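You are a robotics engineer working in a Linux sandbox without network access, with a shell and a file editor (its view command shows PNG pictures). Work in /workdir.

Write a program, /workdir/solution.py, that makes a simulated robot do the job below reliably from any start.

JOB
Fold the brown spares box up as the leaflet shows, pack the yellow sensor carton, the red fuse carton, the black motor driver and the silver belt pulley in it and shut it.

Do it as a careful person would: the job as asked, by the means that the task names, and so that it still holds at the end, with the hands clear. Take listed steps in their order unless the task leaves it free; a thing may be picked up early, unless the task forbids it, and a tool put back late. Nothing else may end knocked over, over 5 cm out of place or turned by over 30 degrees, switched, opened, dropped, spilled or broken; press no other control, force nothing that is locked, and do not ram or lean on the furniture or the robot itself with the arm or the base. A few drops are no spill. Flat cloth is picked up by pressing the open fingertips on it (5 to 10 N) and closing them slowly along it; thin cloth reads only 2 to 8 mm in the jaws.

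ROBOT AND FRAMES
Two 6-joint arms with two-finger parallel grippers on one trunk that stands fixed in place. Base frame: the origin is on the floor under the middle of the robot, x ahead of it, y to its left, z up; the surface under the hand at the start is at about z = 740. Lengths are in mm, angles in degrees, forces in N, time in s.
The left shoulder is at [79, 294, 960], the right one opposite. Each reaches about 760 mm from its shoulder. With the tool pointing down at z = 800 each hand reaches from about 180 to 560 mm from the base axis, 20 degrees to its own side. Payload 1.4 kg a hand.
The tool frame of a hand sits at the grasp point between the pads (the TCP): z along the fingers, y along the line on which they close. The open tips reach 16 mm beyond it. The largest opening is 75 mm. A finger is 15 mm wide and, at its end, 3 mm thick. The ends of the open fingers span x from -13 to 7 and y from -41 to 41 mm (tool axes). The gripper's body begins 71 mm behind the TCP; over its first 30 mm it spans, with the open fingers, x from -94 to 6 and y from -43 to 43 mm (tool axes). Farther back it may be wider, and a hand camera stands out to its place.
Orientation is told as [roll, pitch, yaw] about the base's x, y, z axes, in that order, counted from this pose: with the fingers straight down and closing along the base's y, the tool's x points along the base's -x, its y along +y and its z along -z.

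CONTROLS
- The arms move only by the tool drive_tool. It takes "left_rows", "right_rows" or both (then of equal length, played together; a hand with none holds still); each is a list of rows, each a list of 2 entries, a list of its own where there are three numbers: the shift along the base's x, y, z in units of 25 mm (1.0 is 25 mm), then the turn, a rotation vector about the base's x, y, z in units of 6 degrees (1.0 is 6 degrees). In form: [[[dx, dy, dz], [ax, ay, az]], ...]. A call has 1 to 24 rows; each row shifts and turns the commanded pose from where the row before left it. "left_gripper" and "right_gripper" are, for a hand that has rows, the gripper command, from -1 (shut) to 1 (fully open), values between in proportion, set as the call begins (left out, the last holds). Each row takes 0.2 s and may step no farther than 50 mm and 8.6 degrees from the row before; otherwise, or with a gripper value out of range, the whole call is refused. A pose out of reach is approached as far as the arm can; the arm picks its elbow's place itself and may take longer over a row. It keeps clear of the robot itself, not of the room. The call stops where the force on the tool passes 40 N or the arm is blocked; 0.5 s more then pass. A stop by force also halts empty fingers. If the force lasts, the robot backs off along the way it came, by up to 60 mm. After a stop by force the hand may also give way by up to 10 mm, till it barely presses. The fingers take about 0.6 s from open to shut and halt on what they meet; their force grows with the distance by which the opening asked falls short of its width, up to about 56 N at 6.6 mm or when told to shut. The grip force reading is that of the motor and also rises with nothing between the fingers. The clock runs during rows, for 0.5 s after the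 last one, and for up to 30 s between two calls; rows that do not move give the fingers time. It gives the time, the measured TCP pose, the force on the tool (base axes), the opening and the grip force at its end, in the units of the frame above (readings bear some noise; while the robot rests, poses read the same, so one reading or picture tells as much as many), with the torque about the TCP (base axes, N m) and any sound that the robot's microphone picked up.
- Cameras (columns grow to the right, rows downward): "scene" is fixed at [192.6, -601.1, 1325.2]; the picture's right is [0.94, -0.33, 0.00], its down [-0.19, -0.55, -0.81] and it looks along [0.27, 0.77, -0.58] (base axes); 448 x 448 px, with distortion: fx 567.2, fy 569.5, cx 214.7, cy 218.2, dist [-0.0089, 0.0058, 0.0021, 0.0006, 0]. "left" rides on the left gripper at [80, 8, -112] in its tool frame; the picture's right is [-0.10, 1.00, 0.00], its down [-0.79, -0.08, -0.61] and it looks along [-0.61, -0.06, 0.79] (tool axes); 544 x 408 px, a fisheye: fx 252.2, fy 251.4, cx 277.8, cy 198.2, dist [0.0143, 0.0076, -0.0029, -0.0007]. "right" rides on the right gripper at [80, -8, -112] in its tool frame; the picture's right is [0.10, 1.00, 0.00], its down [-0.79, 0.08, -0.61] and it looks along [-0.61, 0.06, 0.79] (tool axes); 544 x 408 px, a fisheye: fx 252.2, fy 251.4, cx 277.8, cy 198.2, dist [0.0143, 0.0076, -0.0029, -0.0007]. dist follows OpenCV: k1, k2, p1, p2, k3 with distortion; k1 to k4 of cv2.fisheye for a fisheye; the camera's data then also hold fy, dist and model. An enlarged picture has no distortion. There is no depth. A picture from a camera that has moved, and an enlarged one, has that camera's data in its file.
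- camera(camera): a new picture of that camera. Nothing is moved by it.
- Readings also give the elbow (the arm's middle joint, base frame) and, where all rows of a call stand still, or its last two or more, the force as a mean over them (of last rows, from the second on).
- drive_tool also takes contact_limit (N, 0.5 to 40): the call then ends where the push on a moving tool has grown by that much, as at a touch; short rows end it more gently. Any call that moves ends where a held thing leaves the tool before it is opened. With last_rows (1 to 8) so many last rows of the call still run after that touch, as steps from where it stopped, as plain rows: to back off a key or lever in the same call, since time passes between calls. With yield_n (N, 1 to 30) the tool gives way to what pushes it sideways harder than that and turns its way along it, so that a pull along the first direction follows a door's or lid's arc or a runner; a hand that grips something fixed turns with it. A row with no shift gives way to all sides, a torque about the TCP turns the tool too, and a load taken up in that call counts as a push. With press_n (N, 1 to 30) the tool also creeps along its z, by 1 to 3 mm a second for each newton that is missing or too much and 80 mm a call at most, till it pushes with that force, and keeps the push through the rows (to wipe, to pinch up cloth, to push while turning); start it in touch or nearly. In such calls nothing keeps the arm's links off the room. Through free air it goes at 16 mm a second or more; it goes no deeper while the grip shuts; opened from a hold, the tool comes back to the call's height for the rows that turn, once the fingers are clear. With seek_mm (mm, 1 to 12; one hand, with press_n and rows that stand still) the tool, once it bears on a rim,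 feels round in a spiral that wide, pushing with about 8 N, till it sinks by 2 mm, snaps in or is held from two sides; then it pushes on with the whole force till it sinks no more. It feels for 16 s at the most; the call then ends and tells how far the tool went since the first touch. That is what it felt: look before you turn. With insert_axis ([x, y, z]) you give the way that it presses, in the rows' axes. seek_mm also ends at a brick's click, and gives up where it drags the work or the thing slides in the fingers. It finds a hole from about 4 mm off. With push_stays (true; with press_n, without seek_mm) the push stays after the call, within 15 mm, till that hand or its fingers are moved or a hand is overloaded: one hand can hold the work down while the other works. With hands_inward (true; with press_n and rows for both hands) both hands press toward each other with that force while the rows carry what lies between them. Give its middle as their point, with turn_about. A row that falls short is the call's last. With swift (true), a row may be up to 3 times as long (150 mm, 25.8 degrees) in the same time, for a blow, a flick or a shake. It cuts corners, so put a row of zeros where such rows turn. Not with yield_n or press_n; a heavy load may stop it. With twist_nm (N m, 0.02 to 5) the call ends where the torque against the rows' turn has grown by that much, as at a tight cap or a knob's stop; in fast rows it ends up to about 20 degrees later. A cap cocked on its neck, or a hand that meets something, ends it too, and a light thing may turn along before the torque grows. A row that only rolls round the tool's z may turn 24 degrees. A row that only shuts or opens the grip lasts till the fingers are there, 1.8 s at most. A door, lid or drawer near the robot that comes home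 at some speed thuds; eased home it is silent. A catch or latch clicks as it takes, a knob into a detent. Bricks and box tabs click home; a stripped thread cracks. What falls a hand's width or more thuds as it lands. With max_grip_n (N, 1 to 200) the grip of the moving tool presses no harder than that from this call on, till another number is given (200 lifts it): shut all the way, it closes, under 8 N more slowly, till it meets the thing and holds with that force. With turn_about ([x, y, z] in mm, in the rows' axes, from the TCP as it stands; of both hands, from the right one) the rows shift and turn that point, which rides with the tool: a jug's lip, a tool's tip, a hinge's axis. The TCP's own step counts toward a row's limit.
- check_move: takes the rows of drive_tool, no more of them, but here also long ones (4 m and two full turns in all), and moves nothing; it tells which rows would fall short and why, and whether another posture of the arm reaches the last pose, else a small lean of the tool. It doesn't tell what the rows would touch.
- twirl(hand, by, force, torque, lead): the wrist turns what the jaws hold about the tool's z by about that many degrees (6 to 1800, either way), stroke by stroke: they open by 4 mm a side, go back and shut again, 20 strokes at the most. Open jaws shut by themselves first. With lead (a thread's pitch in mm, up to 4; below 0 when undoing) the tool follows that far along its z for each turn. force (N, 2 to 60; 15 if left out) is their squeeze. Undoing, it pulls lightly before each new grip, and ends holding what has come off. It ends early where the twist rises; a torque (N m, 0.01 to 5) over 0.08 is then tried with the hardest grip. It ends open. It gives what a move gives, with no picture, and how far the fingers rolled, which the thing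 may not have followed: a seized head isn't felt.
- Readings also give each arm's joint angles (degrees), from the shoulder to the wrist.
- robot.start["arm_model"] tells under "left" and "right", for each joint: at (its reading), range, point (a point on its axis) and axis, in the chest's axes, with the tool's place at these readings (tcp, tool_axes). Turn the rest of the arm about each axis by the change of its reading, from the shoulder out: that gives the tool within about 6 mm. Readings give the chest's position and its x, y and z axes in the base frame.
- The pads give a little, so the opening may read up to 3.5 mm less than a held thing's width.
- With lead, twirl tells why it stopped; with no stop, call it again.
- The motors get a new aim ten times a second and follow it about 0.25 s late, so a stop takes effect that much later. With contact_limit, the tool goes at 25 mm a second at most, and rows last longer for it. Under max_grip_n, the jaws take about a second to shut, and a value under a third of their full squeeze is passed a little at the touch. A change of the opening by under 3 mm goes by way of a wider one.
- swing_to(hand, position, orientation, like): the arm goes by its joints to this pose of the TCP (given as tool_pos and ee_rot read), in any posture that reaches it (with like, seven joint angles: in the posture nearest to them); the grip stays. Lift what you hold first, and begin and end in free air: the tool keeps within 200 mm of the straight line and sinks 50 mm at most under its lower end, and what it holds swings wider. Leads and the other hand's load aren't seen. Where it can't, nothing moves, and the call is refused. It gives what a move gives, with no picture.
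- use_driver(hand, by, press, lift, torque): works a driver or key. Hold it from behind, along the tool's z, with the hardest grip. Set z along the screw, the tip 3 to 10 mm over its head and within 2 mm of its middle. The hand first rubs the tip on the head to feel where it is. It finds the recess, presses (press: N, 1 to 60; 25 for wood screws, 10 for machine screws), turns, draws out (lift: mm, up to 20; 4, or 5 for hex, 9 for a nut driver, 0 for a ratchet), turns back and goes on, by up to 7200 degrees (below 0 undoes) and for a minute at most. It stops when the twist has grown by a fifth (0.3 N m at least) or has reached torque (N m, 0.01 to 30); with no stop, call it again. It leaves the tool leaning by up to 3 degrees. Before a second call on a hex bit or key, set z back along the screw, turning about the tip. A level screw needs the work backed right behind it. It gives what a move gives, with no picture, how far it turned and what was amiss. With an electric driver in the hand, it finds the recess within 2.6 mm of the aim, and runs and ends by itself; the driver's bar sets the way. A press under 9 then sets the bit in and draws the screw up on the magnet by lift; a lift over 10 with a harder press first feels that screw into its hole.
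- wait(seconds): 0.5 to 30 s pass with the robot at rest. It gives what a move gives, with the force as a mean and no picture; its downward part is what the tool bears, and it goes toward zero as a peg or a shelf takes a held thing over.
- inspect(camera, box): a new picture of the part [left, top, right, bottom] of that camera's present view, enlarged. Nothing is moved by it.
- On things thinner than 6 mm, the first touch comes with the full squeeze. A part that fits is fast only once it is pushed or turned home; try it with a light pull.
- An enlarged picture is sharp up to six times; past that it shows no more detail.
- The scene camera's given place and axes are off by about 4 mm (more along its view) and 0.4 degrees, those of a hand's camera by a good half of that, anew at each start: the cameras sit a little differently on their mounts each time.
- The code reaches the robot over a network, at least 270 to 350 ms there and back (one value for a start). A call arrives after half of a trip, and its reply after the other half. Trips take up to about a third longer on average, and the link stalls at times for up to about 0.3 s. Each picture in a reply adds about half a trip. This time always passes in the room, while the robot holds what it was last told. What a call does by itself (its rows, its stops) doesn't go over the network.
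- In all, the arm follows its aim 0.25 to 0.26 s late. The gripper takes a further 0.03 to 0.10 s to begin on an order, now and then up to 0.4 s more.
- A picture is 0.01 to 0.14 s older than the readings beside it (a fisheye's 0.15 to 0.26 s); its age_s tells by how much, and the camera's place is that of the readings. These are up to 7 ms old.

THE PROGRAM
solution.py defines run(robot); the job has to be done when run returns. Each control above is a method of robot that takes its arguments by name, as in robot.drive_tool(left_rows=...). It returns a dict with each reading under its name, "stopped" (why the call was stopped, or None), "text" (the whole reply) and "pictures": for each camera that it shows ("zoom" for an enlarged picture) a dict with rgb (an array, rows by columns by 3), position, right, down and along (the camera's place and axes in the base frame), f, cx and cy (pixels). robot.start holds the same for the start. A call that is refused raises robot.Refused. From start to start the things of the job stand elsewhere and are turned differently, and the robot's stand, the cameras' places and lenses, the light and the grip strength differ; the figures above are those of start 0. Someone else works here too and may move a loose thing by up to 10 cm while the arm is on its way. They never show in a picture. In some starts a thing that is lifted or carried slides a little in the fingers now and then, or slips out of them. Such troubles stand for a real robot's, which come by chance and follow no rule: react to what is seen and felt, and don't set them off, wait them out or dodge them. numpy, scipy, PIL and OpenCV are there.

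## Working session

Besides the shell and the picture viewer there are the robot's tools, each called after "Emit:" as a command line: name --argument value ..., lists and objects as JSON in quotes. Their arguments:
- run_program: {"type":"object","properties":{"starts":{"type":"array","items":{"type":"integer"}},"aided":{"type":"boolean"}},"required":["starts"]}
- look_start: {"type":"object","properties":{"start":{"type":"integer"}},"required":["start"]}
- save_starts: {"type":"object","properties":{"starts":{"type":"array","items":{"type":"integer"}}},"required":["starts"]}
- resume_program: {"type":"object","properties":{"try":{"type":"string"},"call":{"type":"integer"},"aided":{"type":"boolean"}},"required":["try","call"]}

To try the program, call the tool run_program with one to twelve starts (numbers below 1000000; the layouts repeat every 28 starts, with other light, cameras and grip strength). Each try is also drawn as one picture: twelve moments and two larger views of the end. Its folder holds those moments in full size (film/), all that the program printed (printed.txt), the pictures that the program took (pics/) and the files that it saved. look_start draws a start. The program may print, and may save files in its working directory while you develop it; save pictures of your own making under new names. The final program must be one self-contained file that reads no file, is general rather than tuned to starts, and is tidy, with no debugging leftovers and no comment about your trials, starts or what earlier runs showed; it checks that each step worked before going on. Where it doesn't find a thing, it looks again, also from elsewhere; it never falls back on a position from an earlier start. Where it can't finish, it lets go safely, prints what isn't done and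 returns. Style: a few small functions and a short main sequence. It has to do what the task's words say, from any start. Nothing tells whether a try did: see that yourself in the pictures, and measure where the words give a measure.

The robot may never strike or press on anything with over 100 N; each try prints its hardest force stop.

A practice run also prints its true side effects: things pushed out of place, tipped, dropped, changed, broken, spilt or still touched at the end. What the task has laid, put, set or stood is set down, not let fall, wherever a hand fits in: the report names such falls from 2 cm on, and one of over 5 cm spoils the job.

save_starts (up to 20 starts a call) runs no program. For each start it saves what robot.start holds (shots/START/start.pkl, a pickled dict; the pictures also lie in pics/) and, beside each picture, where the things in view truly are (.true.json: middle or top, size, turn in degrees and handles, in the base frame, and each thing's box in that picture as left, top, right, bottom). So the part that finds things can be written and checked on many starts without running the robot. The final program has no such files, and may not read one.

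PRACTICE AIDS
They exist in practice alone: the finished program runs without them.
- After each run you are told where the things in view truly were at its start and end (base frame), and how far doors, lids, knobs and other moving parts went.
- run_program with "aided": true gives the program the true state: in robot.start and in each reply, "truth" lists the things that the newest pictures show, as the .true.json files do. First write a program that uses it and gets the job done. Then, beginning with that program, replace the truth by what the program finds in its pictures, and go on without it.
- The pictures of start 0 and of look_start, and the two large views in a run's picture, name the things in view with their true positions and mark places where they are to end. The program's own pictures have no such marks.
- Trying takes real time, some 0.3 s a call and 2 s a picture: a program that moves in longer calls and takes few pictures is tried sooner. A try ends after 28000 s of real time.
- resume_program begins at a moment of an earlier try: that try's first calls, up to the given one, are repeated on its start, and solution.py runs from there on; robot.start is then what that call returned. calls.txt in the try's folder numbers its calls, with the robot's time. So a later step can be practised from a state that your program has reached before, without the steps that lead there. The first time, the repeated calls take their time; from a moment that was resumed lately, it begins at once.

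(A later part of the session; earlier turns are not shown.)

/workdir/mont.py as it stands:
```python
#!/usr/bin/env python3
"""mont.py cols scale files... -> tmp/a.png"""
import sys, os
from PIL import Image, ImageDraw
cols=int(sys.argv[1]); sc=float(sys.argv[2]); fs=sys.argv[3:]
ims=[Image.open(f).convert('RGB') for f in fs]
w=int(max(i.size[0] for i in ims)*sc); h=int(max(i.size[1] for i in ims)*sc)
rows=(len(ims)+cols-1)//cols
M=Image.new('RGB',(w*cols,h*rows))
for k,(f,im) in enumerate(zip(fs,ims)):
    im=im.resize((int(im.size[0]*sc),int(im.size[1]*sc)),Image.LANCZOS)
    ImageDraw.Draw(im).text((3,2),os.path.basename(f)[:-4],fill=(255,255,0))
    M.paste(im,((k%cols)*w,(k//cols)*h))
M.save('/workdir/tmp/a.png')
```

```bash
cd /workdir; cat tmp/fitcoll.py; ls runs/025_start9; python3 -c "
import pickle
d=pickle.load(open('runs/025_start9/coll.pkl','rb'))
print(type(d),len(d))
for x in d[:3]: print(x)
s=pickle.load(open('shots/9/start.pkl','rb'))
print(s['arm_model'])
"
```

```text
import sys,re,glob; sys.path.insert(0,'dev')
from rig import *
from collections import Counter
o,m=pickle.load(open(glob.glob('runs/025*/coll.pkl')[0],'rb'))
K={h:Kin(m[h]) for h in HANDS}
def frames(h,p,R):
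    q=K[h].ik(p,R)[0]; p,R,Jm,pt=K[h].fk(q,True); ax=Jm[3:].T
    def fr(o,x,y): x=x-y*(x@y); x=x/np.linalg.norm(x); return o,np.stack([x,y,np.cross(x,y)],1)
    c=p+R@[-44,0,-166.6]
    return [(p,R*[1,1 if h=='left' else -1,1]),fr(c,ax[4],ax[3]),fr(pt[3],pt[3]-pt[2],ax[3]),fr(pt[2],pt[2]-pt[1],ax[3])]
data=[];body=[];cnt=Counter()
for P,t in o:
    s={}
    for l in t.split('\n'):
        k=re.match(r'(left|right) hand would fall short: row ([\d, ]+) \(row (\d): (.*?); short by ([\d.]+) mm and ([\d.]+)',l)
        if k: s[k[1]]=(int(k[3]),k[4],float(k[5]),k[2]); cnt[k[3],k[4][:30]]+=1
    if any(v[0]<4 and '4' in v[3] or v[0]==4 and 'other arm' not in v[1] for v in s.values()): continue
    s={h:v for h,v in s.items() if v[0]==4}; F={}
    for h in HANDS:
        p0,p1,R=P[h]; d=(p0-p1)/np.linalg.norm(p0-p1); F[h]=frames(h,p1+d*(s[h][2] if h in s else 0),R)
    data.append((F,len(s),[v[2] for v in s.values()]))
print(cnt,Counter(d[1] for d in data))
S0=np.array([(0,0,0,9,7),(0,-8,0,-12,13),(0,-20,0,-36,20),(0,-15,22,-72,23),(0,-15,-22,-72,23),(0,-72,22,-72,23),(0,-72,-22,-72,23),(0,-44,0,-110,33),(0,-44,0,-150,33),(0,-44,0,-180,30),(0,86,8,-120,20),(0,50,5,-118,10),(0,15,3,-118,10),(0,-84,0,-105,15),
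 (1,55,0,0,36),(1,45,0,45,32),(1,0,0,60,38),(2,0,0,0,42),(2,-60,0,15,40),(2,-120,0,30,40),(2,-180,0,45,40),(2,-240,0,30,48),(3,0,0,0,45),(3,-70,0,0,40),(3,-140,0,0,40)],float)
L=S0[:,0].astype(int)
O={h:np.array([[F[h][l][0] for l in L] for F,_,_ in data]) for h in HANDS}; Q={h:np.array([[F[h][l][1] for l in L] for F,_,_ in data]) for h in HANDS}
n=np.array([d[1] for d in data])
def clear(S):
    c={h:O[h]+np.einsum('nkij,kj->nki',Q[h],S[:,:3]) for h in HANDS}
    d=np.linalg.norm(c['left'][:,:,None]-c['right'][:,None],axis=-1)-S[:,3][:,None]-S[:,3][None]
    return d.reshape(len(d),-1)
def res(x):
    d=clear(S0[:,1:]+x[:-1].reshape(-1,4)).min(1)-x[-1]
    return np.r_[np.where(n==2,d,np.minimum(d,0))/3,x[:-1]/7]
d=clear(S0[:,1:]).min(1); print([np.percentile(d[n==k],[5,25,50,75,95]) for k in (0,1,2)])
r=least_squares(res,np.zeros(S0[:,1:].size+1),loss='soft_l1',max_nfev=40); S=S0[:,1:]+r.x[:-1].reshape(-1,4)
D=clear(S); d=D.min(1)-r.x[-1]; print('margin',r.x[-1],[np.percentile(d[n==k],[2,10,50,90,98]) for k in (0,1,2)])
a=D[n==2].argmin(1); use=np.bincount(np.r_[a//len(S),a%len(S)],minlength=len(S))
for l,s,u in zip(L,S,use): print(l,s.round(),u)
calls.txt
coll.pkl
film
film.png
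log.txt
pics
printed.txt
solution.py
<class 'tuple'> 2
[({'left': (array([505.87823295, 254.13003031, 796.44322098]), array([387.56953774, 163.78089605, 796.44322098]), array([[-0.73016146,  0.68324918,  0.00589836],
       [ 0.68306763,  0.73012552, -0.01831221],
       [-0.01681834, -0.0093419 , -0.99981492]])), 'right': (array([259.7961469 ,  70.20383104, 784.76747706]), array([378.10484212, 160.55296531, 784.76747706]), array([[ 0.94732777, -0.29865919,  0.11564073],
       [-0.31703738, -0.82337359,  0.47068379],
       [-0.04535851, -0.48255427, -0.87469079]]))}, "right hand would fall short: row 3 (row 3: the arm would meet the robot's body; short by 39.0 mm and 18.0 degrees; no clear posture reaches the last pose from here; it does with the tool turned by [14.0, -5.0, -1.0] degrees about the base axes)"), ({'left': (array([568.27948244, 156.49540577, 775.07539949]), array([447.9634876 ,  72.59759777, 775.07539949]), array([[-0.90241745,  0.13053702,  0.41061274],
       [ 0.25287562,  0.93206404,  0.25944278],
       [-0.34885048,  0.33795964, -0.87412048]])), 'right': (array([318.02221318, -14.01203488, 796.75976753]), array([438.33820802,  69.88577313, 796.75976753]), array([[ 0.7359673 , -0.435479  ,  0.51837262],
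       [-0.54919836, -0.8317591 ,  0.08098117],
       [ 0.39589555, -0.34428889, -0.85131186]]))}, 'left hand would fall short: row 2, 3, 4 (row 2: joint 4 at its end (1 is at the shoulder); short by 34.0 mm and 1.0 degrees; another posture of the arm reaches the last pose)\nright hand would fall short: row 4 (row 4: the arm would meet the other arm; short by 27.0 mm and 0.0 degrees; no clear posture reaches the last pose from here; it does with the tool turned by [11.0, -8.0, 6.0] degrees about the base axes)'), ({'left': (array([559.53699576, -23.34038462, 795.27984605]), array([ 480.36740079, -170.07287779,  795.27984605]), array([[-0.92264822, -0.1680473 ,  0.34710282],
       [-0.32020695,  0.83542529, -0.44669015],
       [-0.2149134 , -0.52328261, -0.82461357]])), 'right': (array([ 394.86423824, -324.54397041,  797.56418637]), array([ 474.0338332 , -177.81147724,  797.56418637]), array([[-0.24554964,  0.9656398 ,  0.08511846],
       [ 0.91191915,  0.2003187 ,  0.35815624],
       [ 0.3287991 ,  0.16556629, -0.92977361]]))}, 'left hand would fall short: row 2, 3 (row 2: joint 4 at its end (1 is at the shoulder); short by 81.0 mm and 2.0 degrees; another posture of the arm reaches the last pose)'), ({'left': (array([516.80803459,  82.86308887, 763.72052687]), array([392.00557232,  39.88771778, 763.72052687]), array([[ 0.31040362,  0.88568972,  0.34525833],
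       [ 0.94833854, -0.26345261, -0.17676748],
       [-0.06560193,  0.38229105, -0.92171034]])), 'right': (array([257.21891307,  -2.52568301, 762.92015813]), array([382.02137534,  40.44968809, 762.92015813]), array([[ 7.73086914e-01, -5.65320058e-01, -2.87662745e-01],
       [-5.29807309e-01, -8.24871644e-01,  1.97207976e-01],
       [-3.48770466e-01, -5.30809545e-05, -9.37208173e-01]]))}, 'left hand would fall short: row 4 (row 4: the arm would meet the other arm; short by 113.0 mm and 0.0 degrees; another posture of the arm reaches the last pose)\nright hand would fall short: row 4 (row 4: the arm would meet the other arm; short by 110.0 mm and 0.0 degrees; another posture of the arm reaches the last pose)'), ({'left': (array([556.60316336,   7.10501574, 756.87250703]), array([436.95513538, -79.07991759, 756.87250703]), array([[-0.93943339, -0.07931026,  0.33342885],
       [-0.16596642,  0.95645439, -0.24010445],
       [-0.29986674, -0.28090013, -0.91168802]])), 'right': (array([ 307.73526517, -168.1596456 ,  776.21118146]), array([427.38329315, -81.97471226, 776.21118146]), array([[-0.9615922 , -0.25560608,  0.10002989],
       [-0.26084403,  0.9644168 , -0.04313497],
       [-0.08544495, -0.06757045, -0.99404899]]))}, 'left hand would fall short: row 2, 3 (row 2: joint 4 at its end (1 is at the shoulder); short by 65.0 mm and 0.0 degrees; another posture of the arm reaches the last pose)'), ({'left': (array([345.80128677, 148.29404764, 758.07295808]), array([378.45076925, -22.36668041, 758.07295808]), array([[-0.50338135, -0.85203185, -0.14369737],
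       [-0.68612843,  0.49523797, -0.53288567],
       [ 0.52519996, -0.16964986, -0.83389683]])), 'right': (array([ 413.71221034, -202.6802667 ,  768.7510087 ]), array([381.06272785, -32.01953865, 768.7510087 ]), array([[-0.96069663, -0.22982376,  0.15570172],
       [-0.27353089,  0.87938238, -0.38970178],
       [-0.04735862, -0.41697442, -0.90768359]]))}, 'left hand would fall short: row 4 (row 4: the arm would meet the other arm; short by 35.0 mm and 0.0 degrees; another posture of the arm reaches the last pose)\nright hand would fall short: row 4 (row 4: the arm would meet the other arm; short by 33.0 mm and 0.0 degrees; another posture of the arm reaches the last pose)'), ({'left': (array([291.28200707, 323.76537227, 766.62691463]), array([353.34723415, 165.26234196, 766.62691463]), array([[-0.99346536,  0.11320587, -0.01452597],
       [ 0.11267261,  0.99307081,  0.03339544],
       [ 0.01820588,  0.03154053, -0.99933665]])), 'right': (array([420.3776794 ,  -1.92093078, 764.7804181 ]), array([358.31245232, 156.58209953, 764.7804181 ]), array([[-0.79938914,  0.3106226 ,  0.5142865 ],
       [ 0.45943612,  0.86763061,  0.19009359],
       [-0.38716334,  0.38824055, -0.83628573]]))}, 'left hand would fall short: row 4 (row 4: the arm would meet the other arm; short by 23.0 mm and 0.0 degrees; another posture of the arm reaches the last pose)\nright hand would fall short: row 4 (row 4: the arm would meet the other arm; short by 22.0 mm and 0.0 degrees; no clear posture reaches the last pose from here; it does with the tool turned by [12.0, 4.0, 8.0] degrees about the base axes)'), ({'left': (array([511.92554037,  22.10666813, 784.76275793]), array([ 414.36975122, -106.04618213,  784.76275793]), array([[-0.62628061,  0.77825849,  0.04567622],
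       [ 0.72736094,  0.60439875, -0.32503569],
       [-0.28056844, -0.17034046, -0.94459805]])), 'right': (array([ 309.00949895, -240.45126042,  805.19758093]), array([ 406.56528809, -112.29841015,  805.19758093]), array([[-0.81068513,  0.55391185,  0.18966097],
       [ 0.56929568,  0.82141162,  0.0344294 ],
       [-0.13671888,  0.13588457, -0.98124581]]))}, 'left hand would fall short: row 2, 3, 4 (row 2: joint 4 at its end (1 is at the shoulder); short by 18.0 mm and 1.0 degrees; another posture of the arm reaches the last pose)\nright hand would fall short: row 4 (row 4: the arm would meet the other arm; short by 30.0 mm and 0.0 degrees; another posture of the arm reaches the last pose)'), ({'left': (array([347.03738101, 292.12542197, 807.89552115]), array([332.53579368, 117.96945569, 807.89552115]), array([[-0.12443904,  0.79175828, -0.59802488],
       [ 0.9889485 ,  0.05001254, -0.13956937],
       [-0.08059645, -0.60878368, -0.78923168]])), 'right': (array([316.87407936, -66.1189879 , 779.19650637]), array([331.37566669, 108.03697838, 779.19650637]), array([[ 0.70902187, -0.69112677, -0.14011344],
       [-0.58250049, -0.68598055,  0.43603195],
       [-0.39746845, -0.22754004, -0.88895689]]))}, 'every row is in reach'), ({'left': (array([440.57652107, 226.94171415, 784.33293964]), array([363.04216202,  78.89364855, 784.33293964]), array([[-0.80059925,  0.53529857, -0.26925134],
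       [ 0.55994946,  0.82832748, -0.01817113],
       [ 0.21330131, -0.16531493, -0.9628985 ]])), 'right': (array([279.30505424, -76.99826229, 802.84270665]), array([356.83941329,  71.04980331, 802.84270665]), array([[ 0.40499739, -0.86393269,  0.29932827],
       [-0.84497673, -0.47871708, -0.23842041],
       [ 0.34927274, -0.15636578, -0.92388219]]))}, 'left hand would fall short: row 4 (row 4: the arm would meet the other arm; short by 51.0 mm and 0.0 degrees; another posture of the arm reaches the last pose)\nright hand would fall short: row 4 (row 4: the arm would meet the other arm; short by 34.0 mm and 0.0 degrees; no clear posture reaches the last pose from here; it does with the tool turned by [12.0, -25.0, 11.0] degrees about the base axes)'), ({'left': (array([354.4911554 ,  28.62683858, 762.23764524]), array([ 309.17632093, -137.8702248 ,  762.23764524]), array([[ 0.78186938,  0.60880111,  0.13431858],
       [ 0.61007214, -0.70275411, -0.36598995],
       [-0.12842216,  0.36810036, -0.92087451]])), 'right': (array([ 260.23629969, -313.68705325,  805.46149753]), array([ 305.55113417, -147.18998987,  805.46149753]), array([[-0.18644029, -0.9772329 ,  0.10127133],
       [-0.94978939,  0.15291562, -0.2729779 ],
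       [ 0.25127702, -0.14708052, -0.95667507]]))}, 'left hand would fall short: row 4 (row 4: the arm would meet the other arm; short by 99.0 mm and 0.0 degrees; no clear posture reaches the last pose from here; it does with the tool turned by [9.0, -11.0, 6.0] degrees about the base axes)\nright hand would fall short: row 4 (row 4: the arm would meet the other arm; short by 108.0 mm and 0.0 degrees; another posture of the arm reaches the last pose)'), ({'left': (array([584.8020456 ,   1.00447825, 755.11312637]), array([470.01060815, -98.4720403 , 755.11312637]), array([[-0.18906641,  0.96148685,  0.19949165],
       [ 0.7769721 ,  0.27070795, -0.56835866],
       [-0.60047336,  0.04754192, -0.79823024]])), 'right': (array([ 346.0358557 , -201.90668034,  770.82957309]), array([ 460.82729315, -102.43016179,  770.82957309]), array([[-0.63853561,  0.72172771,  0.26717295],
       [ 0.73862466,  0.67221537, -0.05059761],
       [-0.21611546,  0.16503215, -0.96231933]]))}, 'left hand would fall short: row 2, 3, 4 (row 2: joint 4 at its end (1 is at the shoulder); short by 91.0 mm and 8.0 degrees; another posture of the arm reaches the last pose)\nright hand would fall short: row 4 (row 4: the arm would meet the other arm; short by 21.0 mm and 0.0 degrees; another posture of the arm reaches the last pose)'), ({'left': (array([402.71201377,  60.38362202, 794.7763692 ]), array([487.69561394, -81.28309877, 794.7763692 ]), array([[-0.4270835 , -0.77017768,  0.47373624],
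       [-0.8637871 ,  0.50241586,  0.0380808 ],
       [-0.26734158, -0.39294358, -0.87984307]])), 'right': (array([ 579.47790213, -230.28315723,  760.36985897]), array([494.49430196, -88.61643644, 760.36985897]), array([[ 0.43369504, -0.83882622,  0.32905803],
       [-0.83789209, -0.24111241,  0.48969546],
       [-0.33142942, -0.48809362, -0.80741511]]))}, 'left hand would fall short: row 4 (row 4: the arm would meet the other arm; short by 29.0 mm and 0.0 degrees; another posture of the arm reaches the last pose)\nright hand would fall short: row 4 (row 4: the arm would meet the other arm; short by 21.0 mm and 0.0 degrees; another posture of the arm reaches the last pose)'), ({'left': (array([223.02146101,  60.58110735, 770.88148528]), array([345.44069174, -14.68808236, 770.88148528]), array([[-0.42004564,  0.90739801, -0.01380279],
       [ 0.90749122,  0.42006905, -0.00129706],
       [ 0.00462118, -0.01307073, -0.9999039 ]])), 'right': (array([477.65346093, -91.97880723, 772.10326315]), array([355.2342302 , -16.70961753, 772.10326315]), array([[ 0.2774508 , -0.96063001, -0.01452738],
       [-0.95400595, -0.27726179,  0.11401112],
       [-0.11355039, -0.01777327, -0.99337325]]))}, 'left hand would fall short: row 4 (row 4: the arm would meet the other arm; short by 62.0 mm and 0.0 degrees; another posture of the arm reaches the last pose)\nright hand would fall short: row 4 (row 4: the arm would meet the other arm; short by 61.0 mm and 0.0 degrees; another posture of the arm reaches the last pose)'), ({'left': (array([261.2597842 ,  30.98184836, 806.1284526 ]), array([382.82023906, -48.13954953, 806.1284526 ]), array([[ 0.40085644,  0.89511658,  0.19514207],
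       [ 0.83560339, -0.26989742, -0.47845831],
       [-0.37560762,  0.35485447, -0.85615257]])), 'right': (array([ 514.1055303 , -129.59065926,  796.22034544]), array([392.54507545, -50.46926137, 796.22034544]), array([[-0.9388779 , -0.34374122, -0.01871521],
       [-0.34352996,  0.93201253,  0.11549809],
       [-0.02225865,  0.11486784, -0.99313138]]))}, 'every row is in reach'), ({'left': (array([323.84302075, -10.20937235, 766.77896975]), array([ 436.65834266, -114.0396904 ,  766.77896975]), array([[ 0.03990278,  0.98187885,  0.18526117],
< truncated lines 110-1817 >
...}, 'every row is in reach'), ({'left': (array([459.61970778, 238.82342062, 804.38036184]), array([483.35115305,  66.09681997, 804.38036184]), array([[ 0.34557203,  0.93781304, -0.03296478],
       [ 0.93644246, -0.34237779,  0.07650472],
       [ 0.06046071, -0.05730751, -0.99652414]])), 'right': (array([ 508.98111395, -116.44790872,  798.39290885]), array([485.24966867,  56.27869192, 798.39290885]), array([[-0.70630428, -0.45225839,  0.54460685],
       [-0.31341519,  0.889588  ,  0.33227114],
       [-0.63474813,  0.06399647, -0.77006446]]))}, 'left hand would fall short: row 4 (row 4: the arm would meet the other arm; short by 64.0 mm and 0.0 degrees; another posture of the arm reaches the last pose)\nright hand would fall short: row 4 (row 4: the arm would meet the other arm; short by 55.0 mm and 0.0 degrees; another posture of the arm reaches the last pose)'), ({'left': (array([529.44354449,  69.21835047, 787.71465595]), array([406.1218424 ,  -1.19629606, 787.71465595]), array([[-0.77118858, -0.60907306,  0.18519768],
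       [-0.61782076,  0.64591007, -0.44843917],
       [ 0.15351118, -0.46025014, -0.87441645]])), 'right': (array([272.93440414, -73.24411432, 784.86979731]), array([396.25610623,  -2.82946779, 784.86979731]), array([[-0.46831749,  0.88045054, -0.07406462],
       [ 0.88050788,  0.47201876,  0.04363663],
       [ 0.07337978, -0.04477868, -0.99629829]]))}, 'every row is in reach'), ({'left': (array([449.74310309, 313.67135496, 761.98048512]), array([370.11320024, 167.31743147, 761.98048512]), array([[-0.38876946,  0.85076936, -0.35362381],
       [ 0.86444362,  0.46960922,  0.17945585],
       [ 0.31874054, -0.23592089, -0.91801187]])), 'right': (array([284.11290516,  13.25519411, 809.28718037]), array([363.74280801, 159.6091176 , 809.28718037]), array([[ 0.64143463, -0.59490108,  0.48441132],
       [-0.76712167, -0.48972715,  0.41435693],
       [-0.00927201, -0.6373853 , -0.77048946]]))}, 'every row is in reach'), ({'left': (array([537.16747105, 149.01470498, 788.23100156]), array([415.0885187 ,  72.14968323, 788.23100156]), array([[-0.46867036, -0.88172032, -0.05401263],
       [-0.74719321,  0.42829505, -0.50819845],
       [ 0.47122224, -0.19781968, -0.85954463]])), 'right': (array([283.24325016,  -6.86454025, 782.08206099]), array([405.32220251,  70.00048149, 782.08206099]), array([[ 0.88440301, -0.46498515, -0.04025071],
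       [-0.46612053, -0.88435293, -0.02552545],
       [-0.02372688,  0.04133647, -0.99886352]]))}, 'left hand would fall short: row 4 (row 4: the arm would meet the other arm; short by 36.0 mm and 0.0 degrees; another posture of the arm reaches the last pose)\nright hand would fall short: row 4 (row 4: the arm would meet the other arm; short by 51.0 mm and 0.0 degrees; no clear posture reaches the last pose from here; it does with the tool turned by [13.0, -7.0, 0.0] degrees about the base axes)'), ({'left': (array([525.00483979,  68.7658141 , 787.98688516]), array([400.21222877,  25.96333   , 787.98688516]), array([[ 0.44721828,  0.89349986,  0.04066694],
       [ 0.89419092, -0.44767874,  0.00251722],
       [ 0.02045486,  0.03523826, -0.99916959]])), 'right': (array([265.43620887, -16.26335284, 768.00947114]), array([390.22881989,  26.53913127, 768.00947114]), array([[ 0.05150861, -0.99811984,  0.03322119],
       [-0.99864568, -0.05172272, -0.00561755],
       [ 0.00732528, -0.03288685, -0.99943224]]))}, 'left hand would fall short: row 4 (row 4: the arm would meet the other arm; short by 57.0 mm and 0.0 degrees; another posture of the arm reaches the last pose)\nright hand would fall short: row 4 (row 4: the arm would meet the other arm; short by 56.0 mm and 0.0 degrees; another posture of the arm reaches the last pose)'), ({'left': (array([243.80178578,  65.87227558, 802.40704018]), array([346.42830326, -55.49156616, 802.40704018]), array([[ 0.54436766,  0.75526325,  0.36502228],
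       [ 0.80769774, -0.35444672, -0.47116014],
       [-0.22646899,  0.55131202, -0.80297376]])), 'right': (array([ 457.26494215, -182.56451524,  759.9307554 ]), array([354.63842466, -61.2006735 , 759.9307554 ]), array([[-0.74760241,  0.60528853,  0.27334307],
       [ 0.6510466 ,  0.58656804,  0.48174294],
       [ 0.13125917,  0.53811126, -0.83259072]]))}, "left hand would fall short: row 3, 4 (row 3: the arm would meet the robot's body; short by 10.0 mm and 5.0 degrees; another posture of the arm reaches the last pose)"), ({'left': (array([309.58473902,  41.77267728, 776.45882341]), array([417.80756851, -70.77985406, 776.45882341]), array([[-0.63649795,  0.76446518,  0.10229056],
       [ 0.59116427,  0.56873076, -0.57190045],
       [-0.49537377, -0.30354294, -0.81392046]])), 'right': (array([ 534.68822436, -188.3365879 ,  797.0224717 ]), array([426.46539487, -75.78405656, 797.0224717 ]), array([[ 0.70234116, -0.70924564, -0.06072495],
       [-0.70481701, -0.6809225 , -0.19894102],
       [ 0.09974907,  0.18252444, -0.97812829]]))}, 'left hand would fall short: row 4 (row 4: the arm would meet the other arm; short by 60.0 mm and 0.0 degrees; another posture of the arm reaches the last pose)\nright hand would fall short: row 4 (row 4: the arm would meet the other arm; short by 60.0 mm and 0.0 degrees; another posture of the arm reaches the last pose)'), ({'left': (array([488.43547339,  21.2502344 , 776.96744916]), array([372.29636478, -74.97429862, 776.96744916]), array([[ 0.67574223,  0.73043485,  0.09918355],
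       [ 0.73144358, -0.68111699,  0.03270978],
       [ 0.09144796,  0.05044379, -0.99453139]])), 'right': (array([ 246.86612749, -174.89679428,  809.45782065]), array([363.0052361 , -78.67226126, 809.45782065]), array([[-0.56668476, -0.64285377,  0.51537114],
       [-0.74081189,  0.67132505,  0.02281273],
       [-0.3606468 , -0.36886544, -0.85666339]]))}, 'left hand would fall short: row 4 (row 4: the arm would meet the other arm; short by 67.0 mm and 0.0 degrees; no clear posture reaches the last pose from here; it does with the tool turned by [-15.0, -1.0, -2.0] degrees about the base axes)\nright hand would fall short: row 4 (row 4: the arm would meet the other arm; short by 67.0 mm and 0.0 degrees; another posture of the arm reaches the last pose)'), ({'left': (array([506.10288226, 181.7909881 , 777.47039424]), array([391.0127056 ,  83.01341911, 777.47039424]), array([[-0.52887359, -0.8483708 ,  0.02365829],
       [-0.84866375,  0.5289049 , -0.00542641],
       [-0.00790938, -0.02294781, -0.99970538]])), 'right': (array([266.71531481, -19.6663554 , 795.87867126]), array([381.80549147,  79.11121359, 795.87867126]), array([[ 0.83788858, -0.53683572, -0.09874279],
       [-0.5146223 , -0.83723461,  0.18493808],
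       [-0.18195225, -0.10414226, -0.97777695]]))}, 'left hand would fall short: row 4 (row 4: the arm would meet the other arm; short by 31.0 mm and 0.0 degrees; another posture of the arm reaches the last pose)\nright hand would fall short: row 4 (row 4: the arm would meet the other arm; short by 28.0 mm and 0.0 degrees; another posture of the arm reaches the last pose)'), ({'left': (array([485.46057684, 208.89788433, 789.56596911]), array([426.11172615,  48.88554901, 789.56596911]), array([[ 0.1195574 ,  0.92195885,  0.36837198],
       [ 0.82065705, -0.30059178,  0.48596973],
       [ 0.55877368,  0.24420579, -0.79255   ]])), 'right': (array([ 362.0149674 , -119.92777313,  775.08512742]), array([421.36381809,  40.08456218, 775.08512742]), array([[-0.9773947 , -0.17188925,  0.12310031],
       [-0.09744997,  0.88297507,  0.45919334],
       [-0.1876249 ,  0.43681702, -0.87976576]]))}, 'left hand would fall short: row 4 (row 4: the arm would meet the other arm; short by 97.0 mm and 0.0 degrees; another posture of the arm reaches the last pose)\nright hand would fall short: row 4 (row 4: the arm would meet the other arm; short by 97.0 mm and 0.0 degrees; another posture of the arm reaches the last pose)'), ({'left': (array([378.29540135, 258.48685451, 766.72072254]), array([374.32866526,  83.54981034, 766.72072254]), array([[-0.58983709, -0.80493469, -0.06459379],
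       [-0.80346047,  0.59300254, -0.05290797],
       [ 0.08089174,  0.02069148, -0.9965081 ]])), 'right': (array([ 370.04459028, -101.38219735,  763.25154169]), array([374.01132637,  73.55484681, 763.25154169]), array([[-0.86412526, -0.17718728,  0.47105436],
       [-0.15721767,  0.98417134,  0.08178862],
       [-0.4780901 , -0.00338245, -0.87830428]]))}, 'left hand would fall short: row 4 (row 4: the arm would meet the other arm; short by 35.0 mm and 0.0 degrees; another posture of the arm reaches the last pose)\nright hand would fall short: row 4 (row 4: the arm would meet the other arm; short by 33.0 mm and 0.0 degrees; another posture of the arm reaches the last pose)'), ({'left': (array([364.68033014, 185.79633926, 788.86874537]), array([314.7178947 ,  21.2155597 , 788.86874537]), array([[-0.20282257,  0.97708277, -0.06459315],
       [ 0.96222018,  0.21110476,  0.1719509 ],
       [ 0.18164618, -0.02727731, -0.98298556]])), 'right': (array([ 260.75846443, -152.53168223,  767.58667146]), array([310.72089987,  12.04909733, 767.58667146]), array([[ 0.24017174, -0.886237  , -0.39610796],
       [-0.91169179, -0.34606519,  0.22148805],
       [-0.33337008,  0.3079332 , -0.89109008]]))}, 'left hand would fall short: row 4 (row 4: the arm would meet the other arm; short by 110.0 mm and 0.0 degrees; another posture of the arm reaches the last pose)\nright hand would fall short: row 4 (row 4: the arm would meet the other arm; short by 108.0 mm and 0.0 degrees; another posture of the arm reaches the last pose)'), ({'left': (array([224.54663289, 197.67932172, 771.27770079]), array([327.61432541,  76.95414404, 771.27770079]), array([[-0.87239748, -0.44346827,  0.20556879],
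       [-0.46172689,  0.88567655, -0.04883978],
       [-0.16040856, -0.13752434, -0.97742322]])), 'right': (array([438.92743333, -49.42904787, 799.85522145]), array([335.85974081,  71.29612982, 799.85522145]), array([[-0.64929016,  0.75031626, -0.12428913],
       [ 0.66597582,  0.63983529,  0.38351925],
       [ 0.3672853 ,  0.16624172, -0.91513125]]))}, "left hand would fall short: row 4 (row 4: the arm would meet the robot's body; short by 136.0 mm and 0.0 degrees; another posture of the arm reaches the last pose)"), ({'left': (array([275.4163934 , 283.97702435, 800.65950763]), array([342.06746831, 128.22904937, 800.65950763]), array([[ 0.70307769,  0.69049577,  0.16999219],
       [ 0.67499929, -0.72323494,  0.1459698 ],
       [ 0.22373582,  0.0121165 , -0.97457451]])), 'right': (array([414.05062923, -35.9787636 , 809.2176436 ]), array([347.39955431, 119.76921137, 809.2176436 ]), array([[ 0.51904918, -0.67228058,  0.52785108],
       [-0.6607029 , -0.70736082, -0.25122171],
       [ 0.54227266, -0.21835631, -0.81133279]]))}, 'left hand would fall short: row 2, 3, 4 (row 2: joint 6 at its end (1 is at the shoulder); short by 11.0 mm and 4.0 degrees; another posture of the arm reaches the last pose)\nright hand would fall short: row 4 (row 4: the arm would meet the other arm; short by 138.0 mm and 0.0 degrees; no clear posture reaches the last pose from here; it does with the tool turned by [8.0, -10.0, 8.0] degrees about the base axes)'), ({'left': (array([418.29915634, 228.75064568, 794.93114915]), array([326.29264247,  94.13503599, 794.93114915]), array([[-0.6228036 ,  0.65608341,  0.42622792],
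       [ 0.59094395,  0.75150794, -0.29329349],
       [-0.51273865,  0.06921257, -0.85575037]])), 'right': (array([226.92560748, -47.24982249, 806.82009236]), array([318.93212136,  87.36578721, 806.82009236]), array([[ 0.850351  , -0.51685573, -0.09880955],
       [-0.52428134, -0.84824105, -0.0749413 ],
       [-0.04508047,  0.11553041, -0.99228044]]))}, "left hand would fall short: row 4 (row 4: the arm would meet the other arm; short by 74.0 mm and 0.0 degrees; another posture of the arm reaches the last pose)\nright hand would fall short: row 3, 4 (row 3: the arm would meet the robot's body; short by 7.0 mm and 2.0 degrees; no clear posture reaches the last pose from here; it does with the tool turned by [26.0, -16.0, -1.0] degrees about the base axes)")]
{'left': {'at': [25.29, 5.56, 0.0, 97.78, 76.54, 89.39, 24.72], 'range': [[-148.0, 173.0], [-88.0, 118.0], [0.0, 0.0], [2.0, 175.0], [-88.0, 88.0], [2.0, 178.0], [-118.0, 118.0]], 'point': [[60.0, 300.0, -40.9], [78.1, 291.4, 0.0], [78.1, 291.4, 0.0], [101.2, 280.5, 262.8], [329.2, 172.8, 264.6], [365.1, 155.8, 190.7], [329.3, 172.3, 155.3]], 'axis': [[0.0, 0.0, -1.0], [0.4272, 0.9042, 0.0], [0.0, 0.0, 0.0], [0.4272, 0.9042, 0.0], [0.4272, 0.9042, 0.0], [0.9042, -0.4272, 0.0021], [0.0027, 0.0105, 0.9999]], 'slides': [False, False, False, False, False, False, False], 'tcp': [285.0, 171.4, 24.4], 'tool_axes': [[-0.9999, 0.01, 0.0026], [0.01, 0.9999, -0.0106], [-0.0027, -0.0105, -0.9999]]}, 'right': {'at': [-29.05, 23.98, 0.0, 82.01, 73.29, 90.38, -28.33], 'range': [[-148.0, 173.0], [-88.0, 118.0], [0.0, 0.0], [2.0, 175.0], [-88.0, 88.0], [2.0, 178.0], [-118.0, 118.0]], 'point': [[60.0, -300.0, -40.9], [77.5, -309.7, 0.0], [77.5, -309.7, 0.0], [171.3, -361.8, 241.2], [391.6, -484.1, 231.4], [427.0, -503.8, 157.9], [392.7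, -485.0, 122.1]], 'axis': [[0.0, 0.0, 1.0], [0.4855, 0.8742, 0.0], [0.0, 0.0, 0.0], [0.4855, 0.8742, 0.0], [0.4855, 0.8742, 0.0], [-0.8742, 0.4855, -0.0125], [0.0077, -0.0119, -0.9999]], 'slides': [False, False, False, False, False, False, False], 'tcp': [349.7, -486.0, -9.2], 'tool_axes': [[-0.9999, 0.0124, -0.0079], [0.0125, 0.9999, -0.0118], [0.0077, -0.0119, -0.9999]]}}
{'left': {'at': [25.29, 5.56, 0.0, 97.78, 76.54, 89.39, 24.72], 'range': [[-148.0, 173.0], [-88.0, 118.0], [0.0, 0.0], [2.0, 175.0], [-88.0, 88.0], [2.0, 178.0], [-118.0, 118.0]], 'point': [[60.0, 300.0, -40.9], [78.1, 291.4, 0.0], [78.1, 291.4, 0.0], [101.2, 280.5, 262.8], [329.2, 172.8, 264.6], [365.1, 155.8, 190.7], [329.3, 172.3, 155.3]], 'axis': [[0.0, 0.0, -1.0], [0.4272, 0.9042, 0.0], [0.0, 0.0, 0.0], [0.4272, 0.9042, 0.0], [0.4272, 0.9042, 0.0], [0.9042, -0.4272, 0.0021], [0.0027, 0.0105, 0.9999]], 'slides': [False, False, False, False, False, False, False], 'tcp': [285.0, 171.4, 24.4], 'tool_axes': [[-0.9999, 0.01, 0.0026], [0.01, 0.9999, -0.0106], [-0.0027, -0.0105, -0.9999]]}, 'right': {'at': [-29.05, 23.98, 0.0, 82.01, 73.29, 90.38, -28.33], 'range': [[-148.0, 173.0], [-88.0, 118.0], [0.0, 0.0], [2.0, 175.0], [-88.0, 88.0], [2.0, 178.0], [-118.0, 118.0]], 'point': [[60.0, -300.0, -40.9], [77.5, -309.7, 0.0], [77.5, -309.7, 0.0], [171.3, -361.8, 241.2], [391.6, -484.1, 231.4], [427.0, -503.8, 157.9], [392.7, -485.0, 122.1]], 'axis': [[0.0, 0.0, 1.0], [0.4855, 0.8742, 0.0], [0.0, 0.0, 0.0], [0.4855, 0.8742, 0.0], [0.4855, 0.8742, 0.0], [-0.8742, 0.4855, -0.0125], [0.0077, -0.0119, -0.9999]], 'slides': [False, False, False, False, False, False, False], 'tcp': [349.7, -486.0, -9.2], 'tool_axes': [[-0.9999, 0.0124, -0.0079], [0.0125, 0.9999, -0.0118], [0.0077, -0.0119, -0.9999]]}}
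```

```bash
cd /workdir; ./mont.py 4 0.5 runs/003_start9/pics/00[1-7]_zoom.png; python3 -c "
from PIL import Image; print(Image.open('tmp/a.png').size)"
```

```text
(896, 448)
```

View /workdir/tmp/a.png

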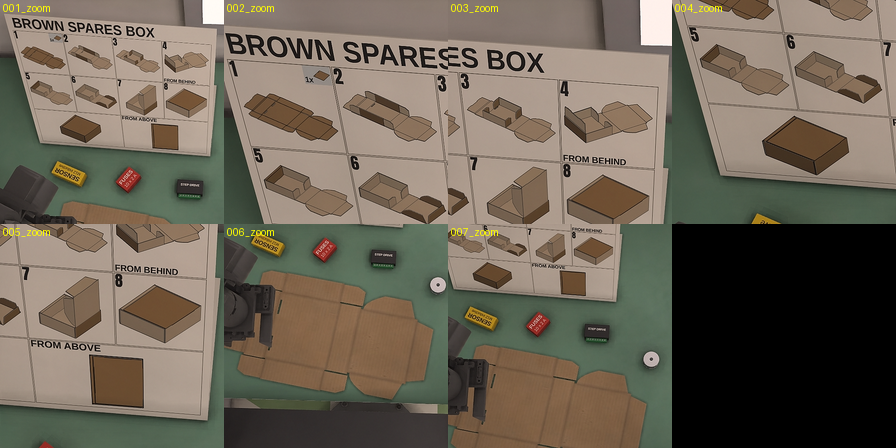

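```bash
cd /workdir; cat tmp/top.py; python3 tmp/top.py 2>&1 | tail -3; python3 -c "
from PIL import Image; print(Image.open('tmp/a.png').size)"
```

```text
import sys,json; sys.path.insert(0,'dev')
from rig import *
ims=[]
for n in range(14):
    try: st=pickle.load(open(f'shots/{n}/start.pkl','rb'))
    except Exception as e: print(n,e); continue
    X,Y=np.meshgrid(np.arange(850,-50,-3.),np.arange(600,-600,-3.),indexing='ij')
    P=np.stack([X,Y,740+0*X],-1); im=np.zeros(X.shape+(3,),'u1')
    for c in ('scene',):
        pic=st['pictures'][c]; x=project(pic,(P-pic['position'])@cam_R(pic)).astype('f4')
        im=cv2.remap(pic['rgb'],x[...,0],x[...,1],cv2.INTER_LINEAR)
    im=im[...,::-1].copy()
    for x in range(0,900,200): cv2.line(im,(0,(850-x)//3),(400,(850-x)//3),(255,255,0),1)
    for y in (-300,0,300): cv2.line(im,((600-y)//3,0),((600-y)//3,300),(255,255,0),1)
    cv2.putText(im,str(n),(5,20),0,.7,(0,255,255),2); ims.append(im)
while len(ims)%4: ims.append(ims[0]*0)
cv2.imwrite('tmp/a.png',np.vstack([np.hstack(ims[i:i+4]) for i in range(0,len(ims),4)]))
(1600, 1200)
```

View /workdir/tmp/a.png

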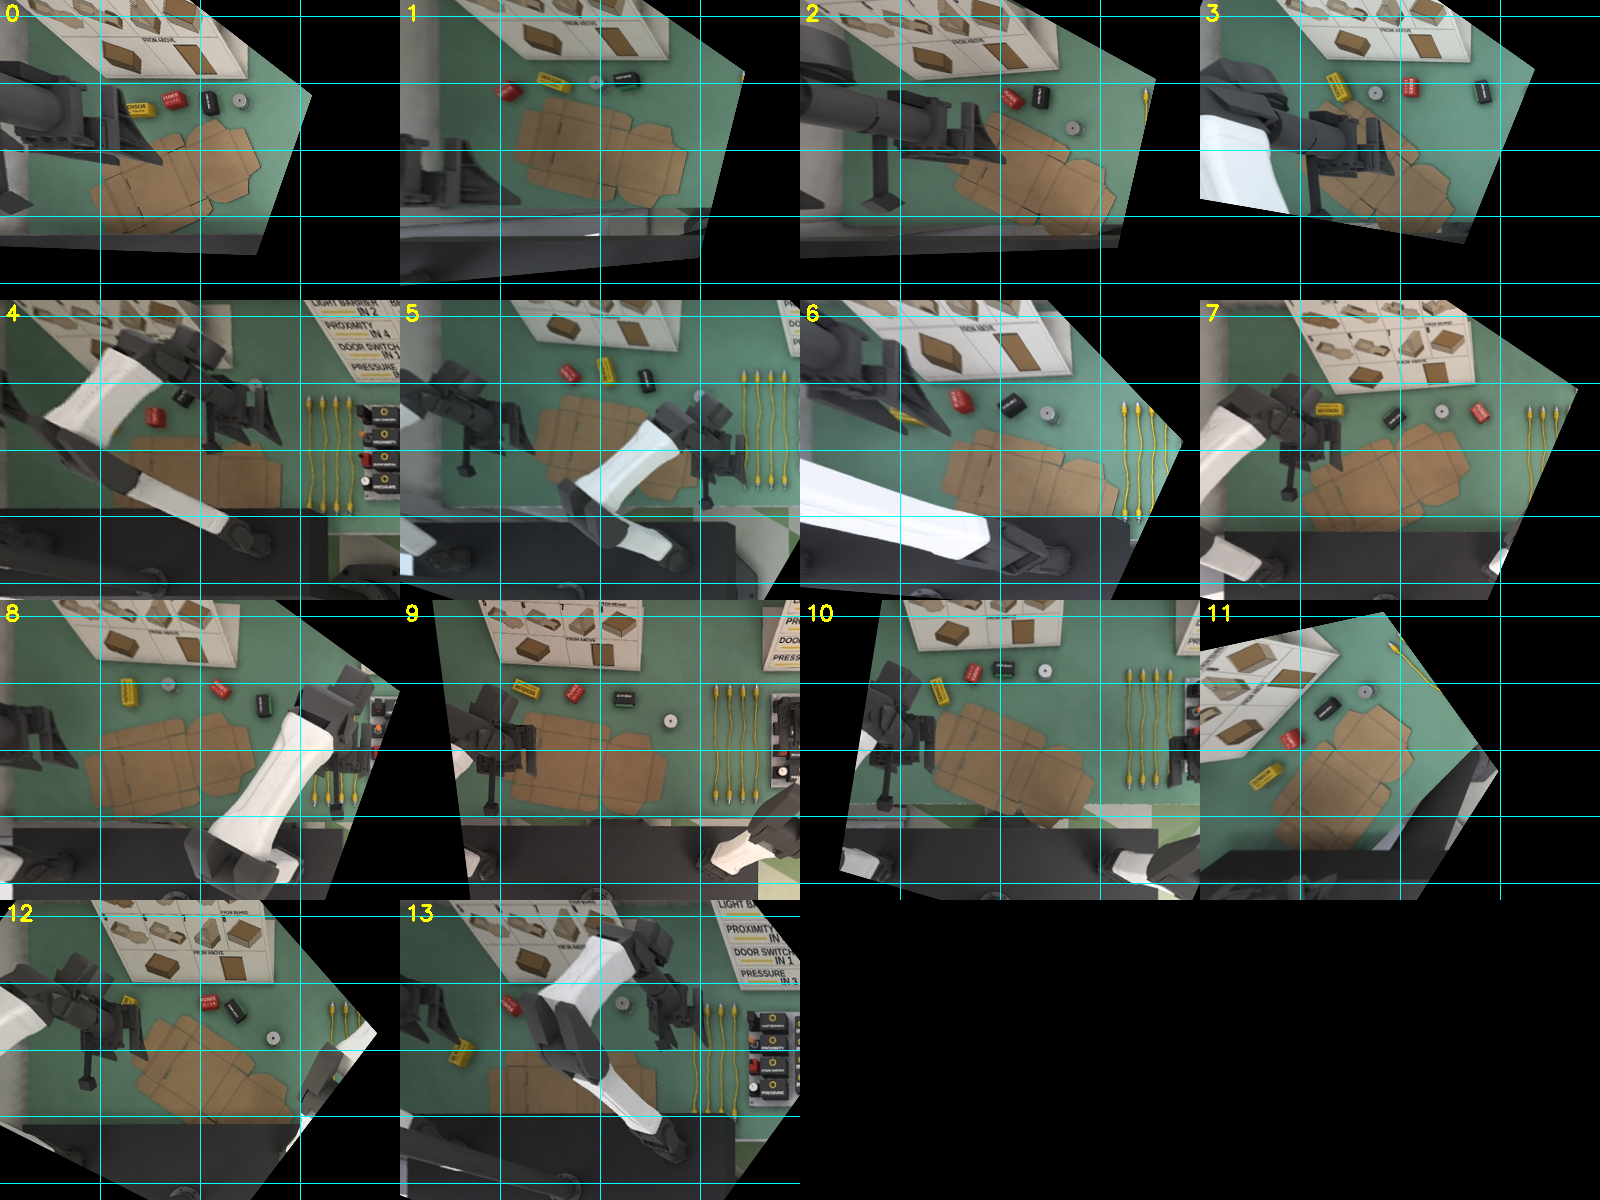

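```bash
cd /workdir; for r in 015 022 023 024; do echo "== $r"; cat runs/${r}_start8/solution.py | cut -c1-220; done; sed 's/  */ /g' runs/024_start8/log.txt | cut -c1-170 | head -40
```

```text
== 015
import sys; sys.path.insert(0,'/workdir/dev')
from rig import *
G=lambda gap: gap/37.5-1
def scoop(s,phi,gap,cam):
    R=tool([-s*np.sin(phi*RAD),0,-np.cos(phi*RAD)],[0,cam,0])
    return R,(0,np.sign(R[0,1])*s*gap/2,15.5)
def run(robot):
    g=Cell(robot)
    RH=tool([0,.4,-1],[0,-1,0])
    g.move(left=W([60,100,150],tool([0,-.2,-1],[0,1,0])),right=W([-20,-160,150],RH),hold=2); g.look('left'); g.look('right')
    S=scoop(1,10,40,1)
    g.move(left=W([125,30,100],*S),right=W([-85,-60,70],RH),hold=2); g.look('left'); g.look('right')
    g.move(left=W([138,10,40],*S),right=[W([-85,-20,12],RH),W([-85,-20,4],RH,mm=4),W([-85,-20,4],RH,F=[0,0,-20])],hold=2); g.look('left')
    g.move(left=[W([138,10,8],*S,mm=12),W([138,10,0],*S,mm=4,F=[0,0,-3])],hold=2,grip={'left':G(40)})
    g.keep('s0.pkl')
    g.move(left=W([134.5,10,0],*S,F=[-10,0,-2],n=5),hold=2); g.angles(); g.shot('left'); g.shot('right')
    g.keep('s1.pkl')
    for a in (8,16,25,35):
        c,n=np.cos(a*RAD),np.sin(a*RAD)
        g.move(left=W([84+50.5*c,10,50.5*n],*S,F=[-10,0,0],n=4),hold=1); g.angles()
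    g.shot('right'); g.keep('s2.pkl')
    g.move(left=W([140,10,50.5*n],*S,n=4),hold=1); g.angles()
    g.shot('right'); g.keep('s3.pkl')
    g.save()
== 022
import sys; sys.path.insert(0,'/workdir/dev')
from rig import *
G=lambda gap: gap/37.5-1
def ls(g): return [x['now'] for x in g.last['truth'] if x['name'].endswith('left side')][0]
def trial(g,R,T,f,follow=0,top=30,down=3,step=2.5):
    g.move(left=[W([141,10,12],R,T),W([141,10,0],R,T,mm=5,F=[0,0,-down]),W([134.5,10,0],R,T,F=[-f-down*.8,0,-down],n=4)],hold=1)
    for a in np.arange(step,top+1,step):
        c,n=np.cos(a*RAD),np.sin(a*RAD); t=.5+a/50
        g.move(left=W([84+50.5*c,10,50.5*n+4],rot([0,1,0],-a*follow)@R,T,F=[-f*c-t*n,0,-f*n+t*c],n=1),hold=0,quiet=True)
        p=g.inbox('left',T); b=ls(g); log(a,b,'tip',p,'drift %.1f'%(p[2]-50.5*np.sin(b*RAD)),g.last['left_finger_force'])
        if p[0]<115: break
    g.move(left=[W(p+[0,0,15],R,T),W([145,10,55],R,T)],quiet=True)
    log('TRIAL rest',ls(g)); return ls(g)>1
def run(robot):
    g=Cell(robot,'/workdir/runs/015_start8/s0.pkl')
    R=tool([-np.sin(10*RAD),0,-np.cos(10*RAD)],[0,1,0]); T=(0,np.sign(R[0,1])*20,15.5)
    if trial(g,R,T,4): return
    if trial(g,R,T,10): return
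== 023
import sys; sys.path.insert(0,'/workdir/dev')
from rig import *
def ls(g): return [x['now'] for x in g.last['truth'] if x['name'].endswith('left side')][0]
def run(robot):
    g=Cell(robot,'/workdir/runs/015_start8/s3.pkl')
    R=tool([-np.sin(10*RAD),0,-np.cos(10*RAD)],[0,1,0]); T=(0,np.sign(R[0,1])*20,15.5)
    g.move(left=[W([145,10,25],R,T),W([141,10,1],R,T,mm=8)])
    def st(u,z,F):
        g.move(left=W([u,10,z],R,T,F=F,n=3),quiet=True); p=g.inbox('left',T); b=ls(g); log(u,z,F,b,'tip',p,'d %.1f'%(50.5*np.sin(b*RAD)-p[2]))
    for f in (2,4): st(133,1,[-f,0,0])
    for z in (10,18,26,32):
        u=84+np.sqrt(50.5**2-(z+6)**2)
        st(u,z,[-3,0,1]); st(u,z-8,[-3,0,0]); st(u,z-16,[-3,0,0])
== 024
import sys; sys.path.insert(0,'/workdir/dev')
from rig import *
G=lambda gap: gap/37.5-1
def ls(g): return [x['now'] for x in g.last['truth'] if x['name'].endswith('left side')][0]
def trial(g,name,R,T,gap,f=2.5,down=3):
    g.move(left=[W([143,10,40],R,T),W([143,10,12],R,T),W([141,10,0],R,T,mm=5,F=[0,0,-down]),W([134.5,10,0],R,T,F=[-f-down*.8,0,-down],n=4)],hold=1,grip={'left':G(gap)})
    out=[]
    for a in np.arange(2.5,20,2.5):
        c,n=np.cos(a*RAD),np.sin(a*RAD); t=.5+a/50
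        g.move(left=W([84+50.5*c,10,50.5*n+4],R,T,F=[-f*c-t*n,0,-f*n+t*c],n=1),hold=0,quiet=True)
        p=g.inbox('left',T); b=ls(g); out.append('%.1f/%.1f'%(b,p[2]-50.5*np.sin(b*RAD)))
        if p[0]<125 or b>10.5: break
    g.move(left=[W(p+[8,0,0],R,T),W(p+[8,0,15],R,T),W([145,10,40],R,T)],quiet=True)
    log('TRIAL',name,*out,'rest',ls(g))
def run(robot):
    g=Cell(robot,'/workdir/runs/015_start8/s0.pkl')
    sc=lambda phi,cam=[0,1,0]: tool([-np.sin(phi*RAD),0,-np.cos(phi*RAD)],cam)
    s=np.sign(sc(10)[0,1])
    g.move(left=W([143,10,20],sc(10),(0,s*20,15.5)))
    trial(g,'inner5',sc(5),(0,s*30,15.5),60)
    trial(g,'inner18',sc(18),(0,s*20,15.5),40)
    trial(g,'corner+',rot([1,0,0],20)@sc(6),(6*np.sign((rot([1,0,0],20)@sc(6))[2,0])*-1,s*20,15.5),40)
    trial(g,'corner-',rot([1,0,0],-20)@sc(6),(6*np.sign((rot([1,0,0],-20)@sc(6))[2,0])*-1,s*20,15.5),40)
    trial(g,'outer0',sc(0),(0,-s*2.3,15.5),0)
    trial(g,'outer12',sc(12),(0,-s*2.3,15.5),0)
    trial(g,'edge0',sc(0,[-1,0,0]),(6.6,0,15.5),0)
    trial(g,'edge-8',sc(-8,[-1,0,0]),(6.6,0,15.5),0)
l want [143. 10. 20.] err [-1. 0.6 -2.3] [0.4 0.1 0.3] F [ 0.5 -0.9 -2.2] gap 40.1 0.1
l want [134.5 10. 0. ] err [ 1.6 1.7 -0. ] [-0. -0.2 0.3] F [ 8.6 -0.9 2.6] gap 60.4 1.8
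TRIAL inner5 0.6/-0.2 2.0/-0.4 4.5/-0.0 5.9/-0.0 0.3/9.3 rest 0.3
l want [134.5 10. 0. ] err [ 2.2 -1.2 0.2] [-0.5 -0.5 0. ] F [ 9.8 -3.4 2.2] gap 40.3 2.3
TRIAL inner18 0.4/-0.2 0.5/0.0 2.1/-0.2 0.9/8.6 rest 0.9
l want [134.5 10. 0. ] err [ 1.9 -1.2 -0.7] [-0.2 -0.5 0.1] F [ 8.1 -2.6 2.5] gap 40.1 2.1
TRIAL corner+ 1.1/-1.6 3.9/-1.6 4.6/-1.4 7.0/-1.2 7.6/-1.4 7.9/-1.3 9.3/-0.9 rest 0.1
l want [134.5 10. 0. ] err [-0.3 3.3 3. ] [ 0.5 -0.4 0.4] F [ 8.8 -0.8 3.2] gap 40.4 2.1
TRIAL corner- -0.0/3.4 rest -0.0
l want [134.5 10. 0. ] err [ 1.7 -0.2 -0.3] [-0.1 -0.4 0.2] F [ 8.7 -1.7 2. ] gap 0.0 45.1
TRIAL outer0 1.6/-0.4 5.1/-0.5 5.2/-0.3 6.6/-0.3 7.8/-0.3 8.2/1.1 -0.0/12.2 rest -0.0
l want [134.5 10. 0. ] err [ 4.2 -2.4 0.1] [-0.6 -0.7 0.2] F [ 9.3 -2.3 4.1] gap 0.0 45.3
TRIAL outer12 0.0/0.1 0.2/0.2 2.8/0.3 1.2/7.5 rest 1.2
l want [134.5 10. 0. ] err [ 1.7 -0.5 -0.1] [-0.3 -0.7 0.2] F [ 9.9 -0.8 2.7] gap 0.0 44.5
TRIAL edge0 2.2/-1.1 4.3/-0.8 4.4/-0.6 5.4/0.8 0.4/10.3 rest 0.4
l want [134.5 10. 0. ] err [1.6 2.7 0.1] [ 0.1 -0.1 0.6] F [ 9.9 -1. 1.6] gap 0.0 45.4
TRIAL edge-8 1.2/-0.3 1.7/-0.3 3.6/-0.2 6.0/-0.2 7.8/-0.0 9.0/0.1 -0.0/12.1 rest -0.0
```

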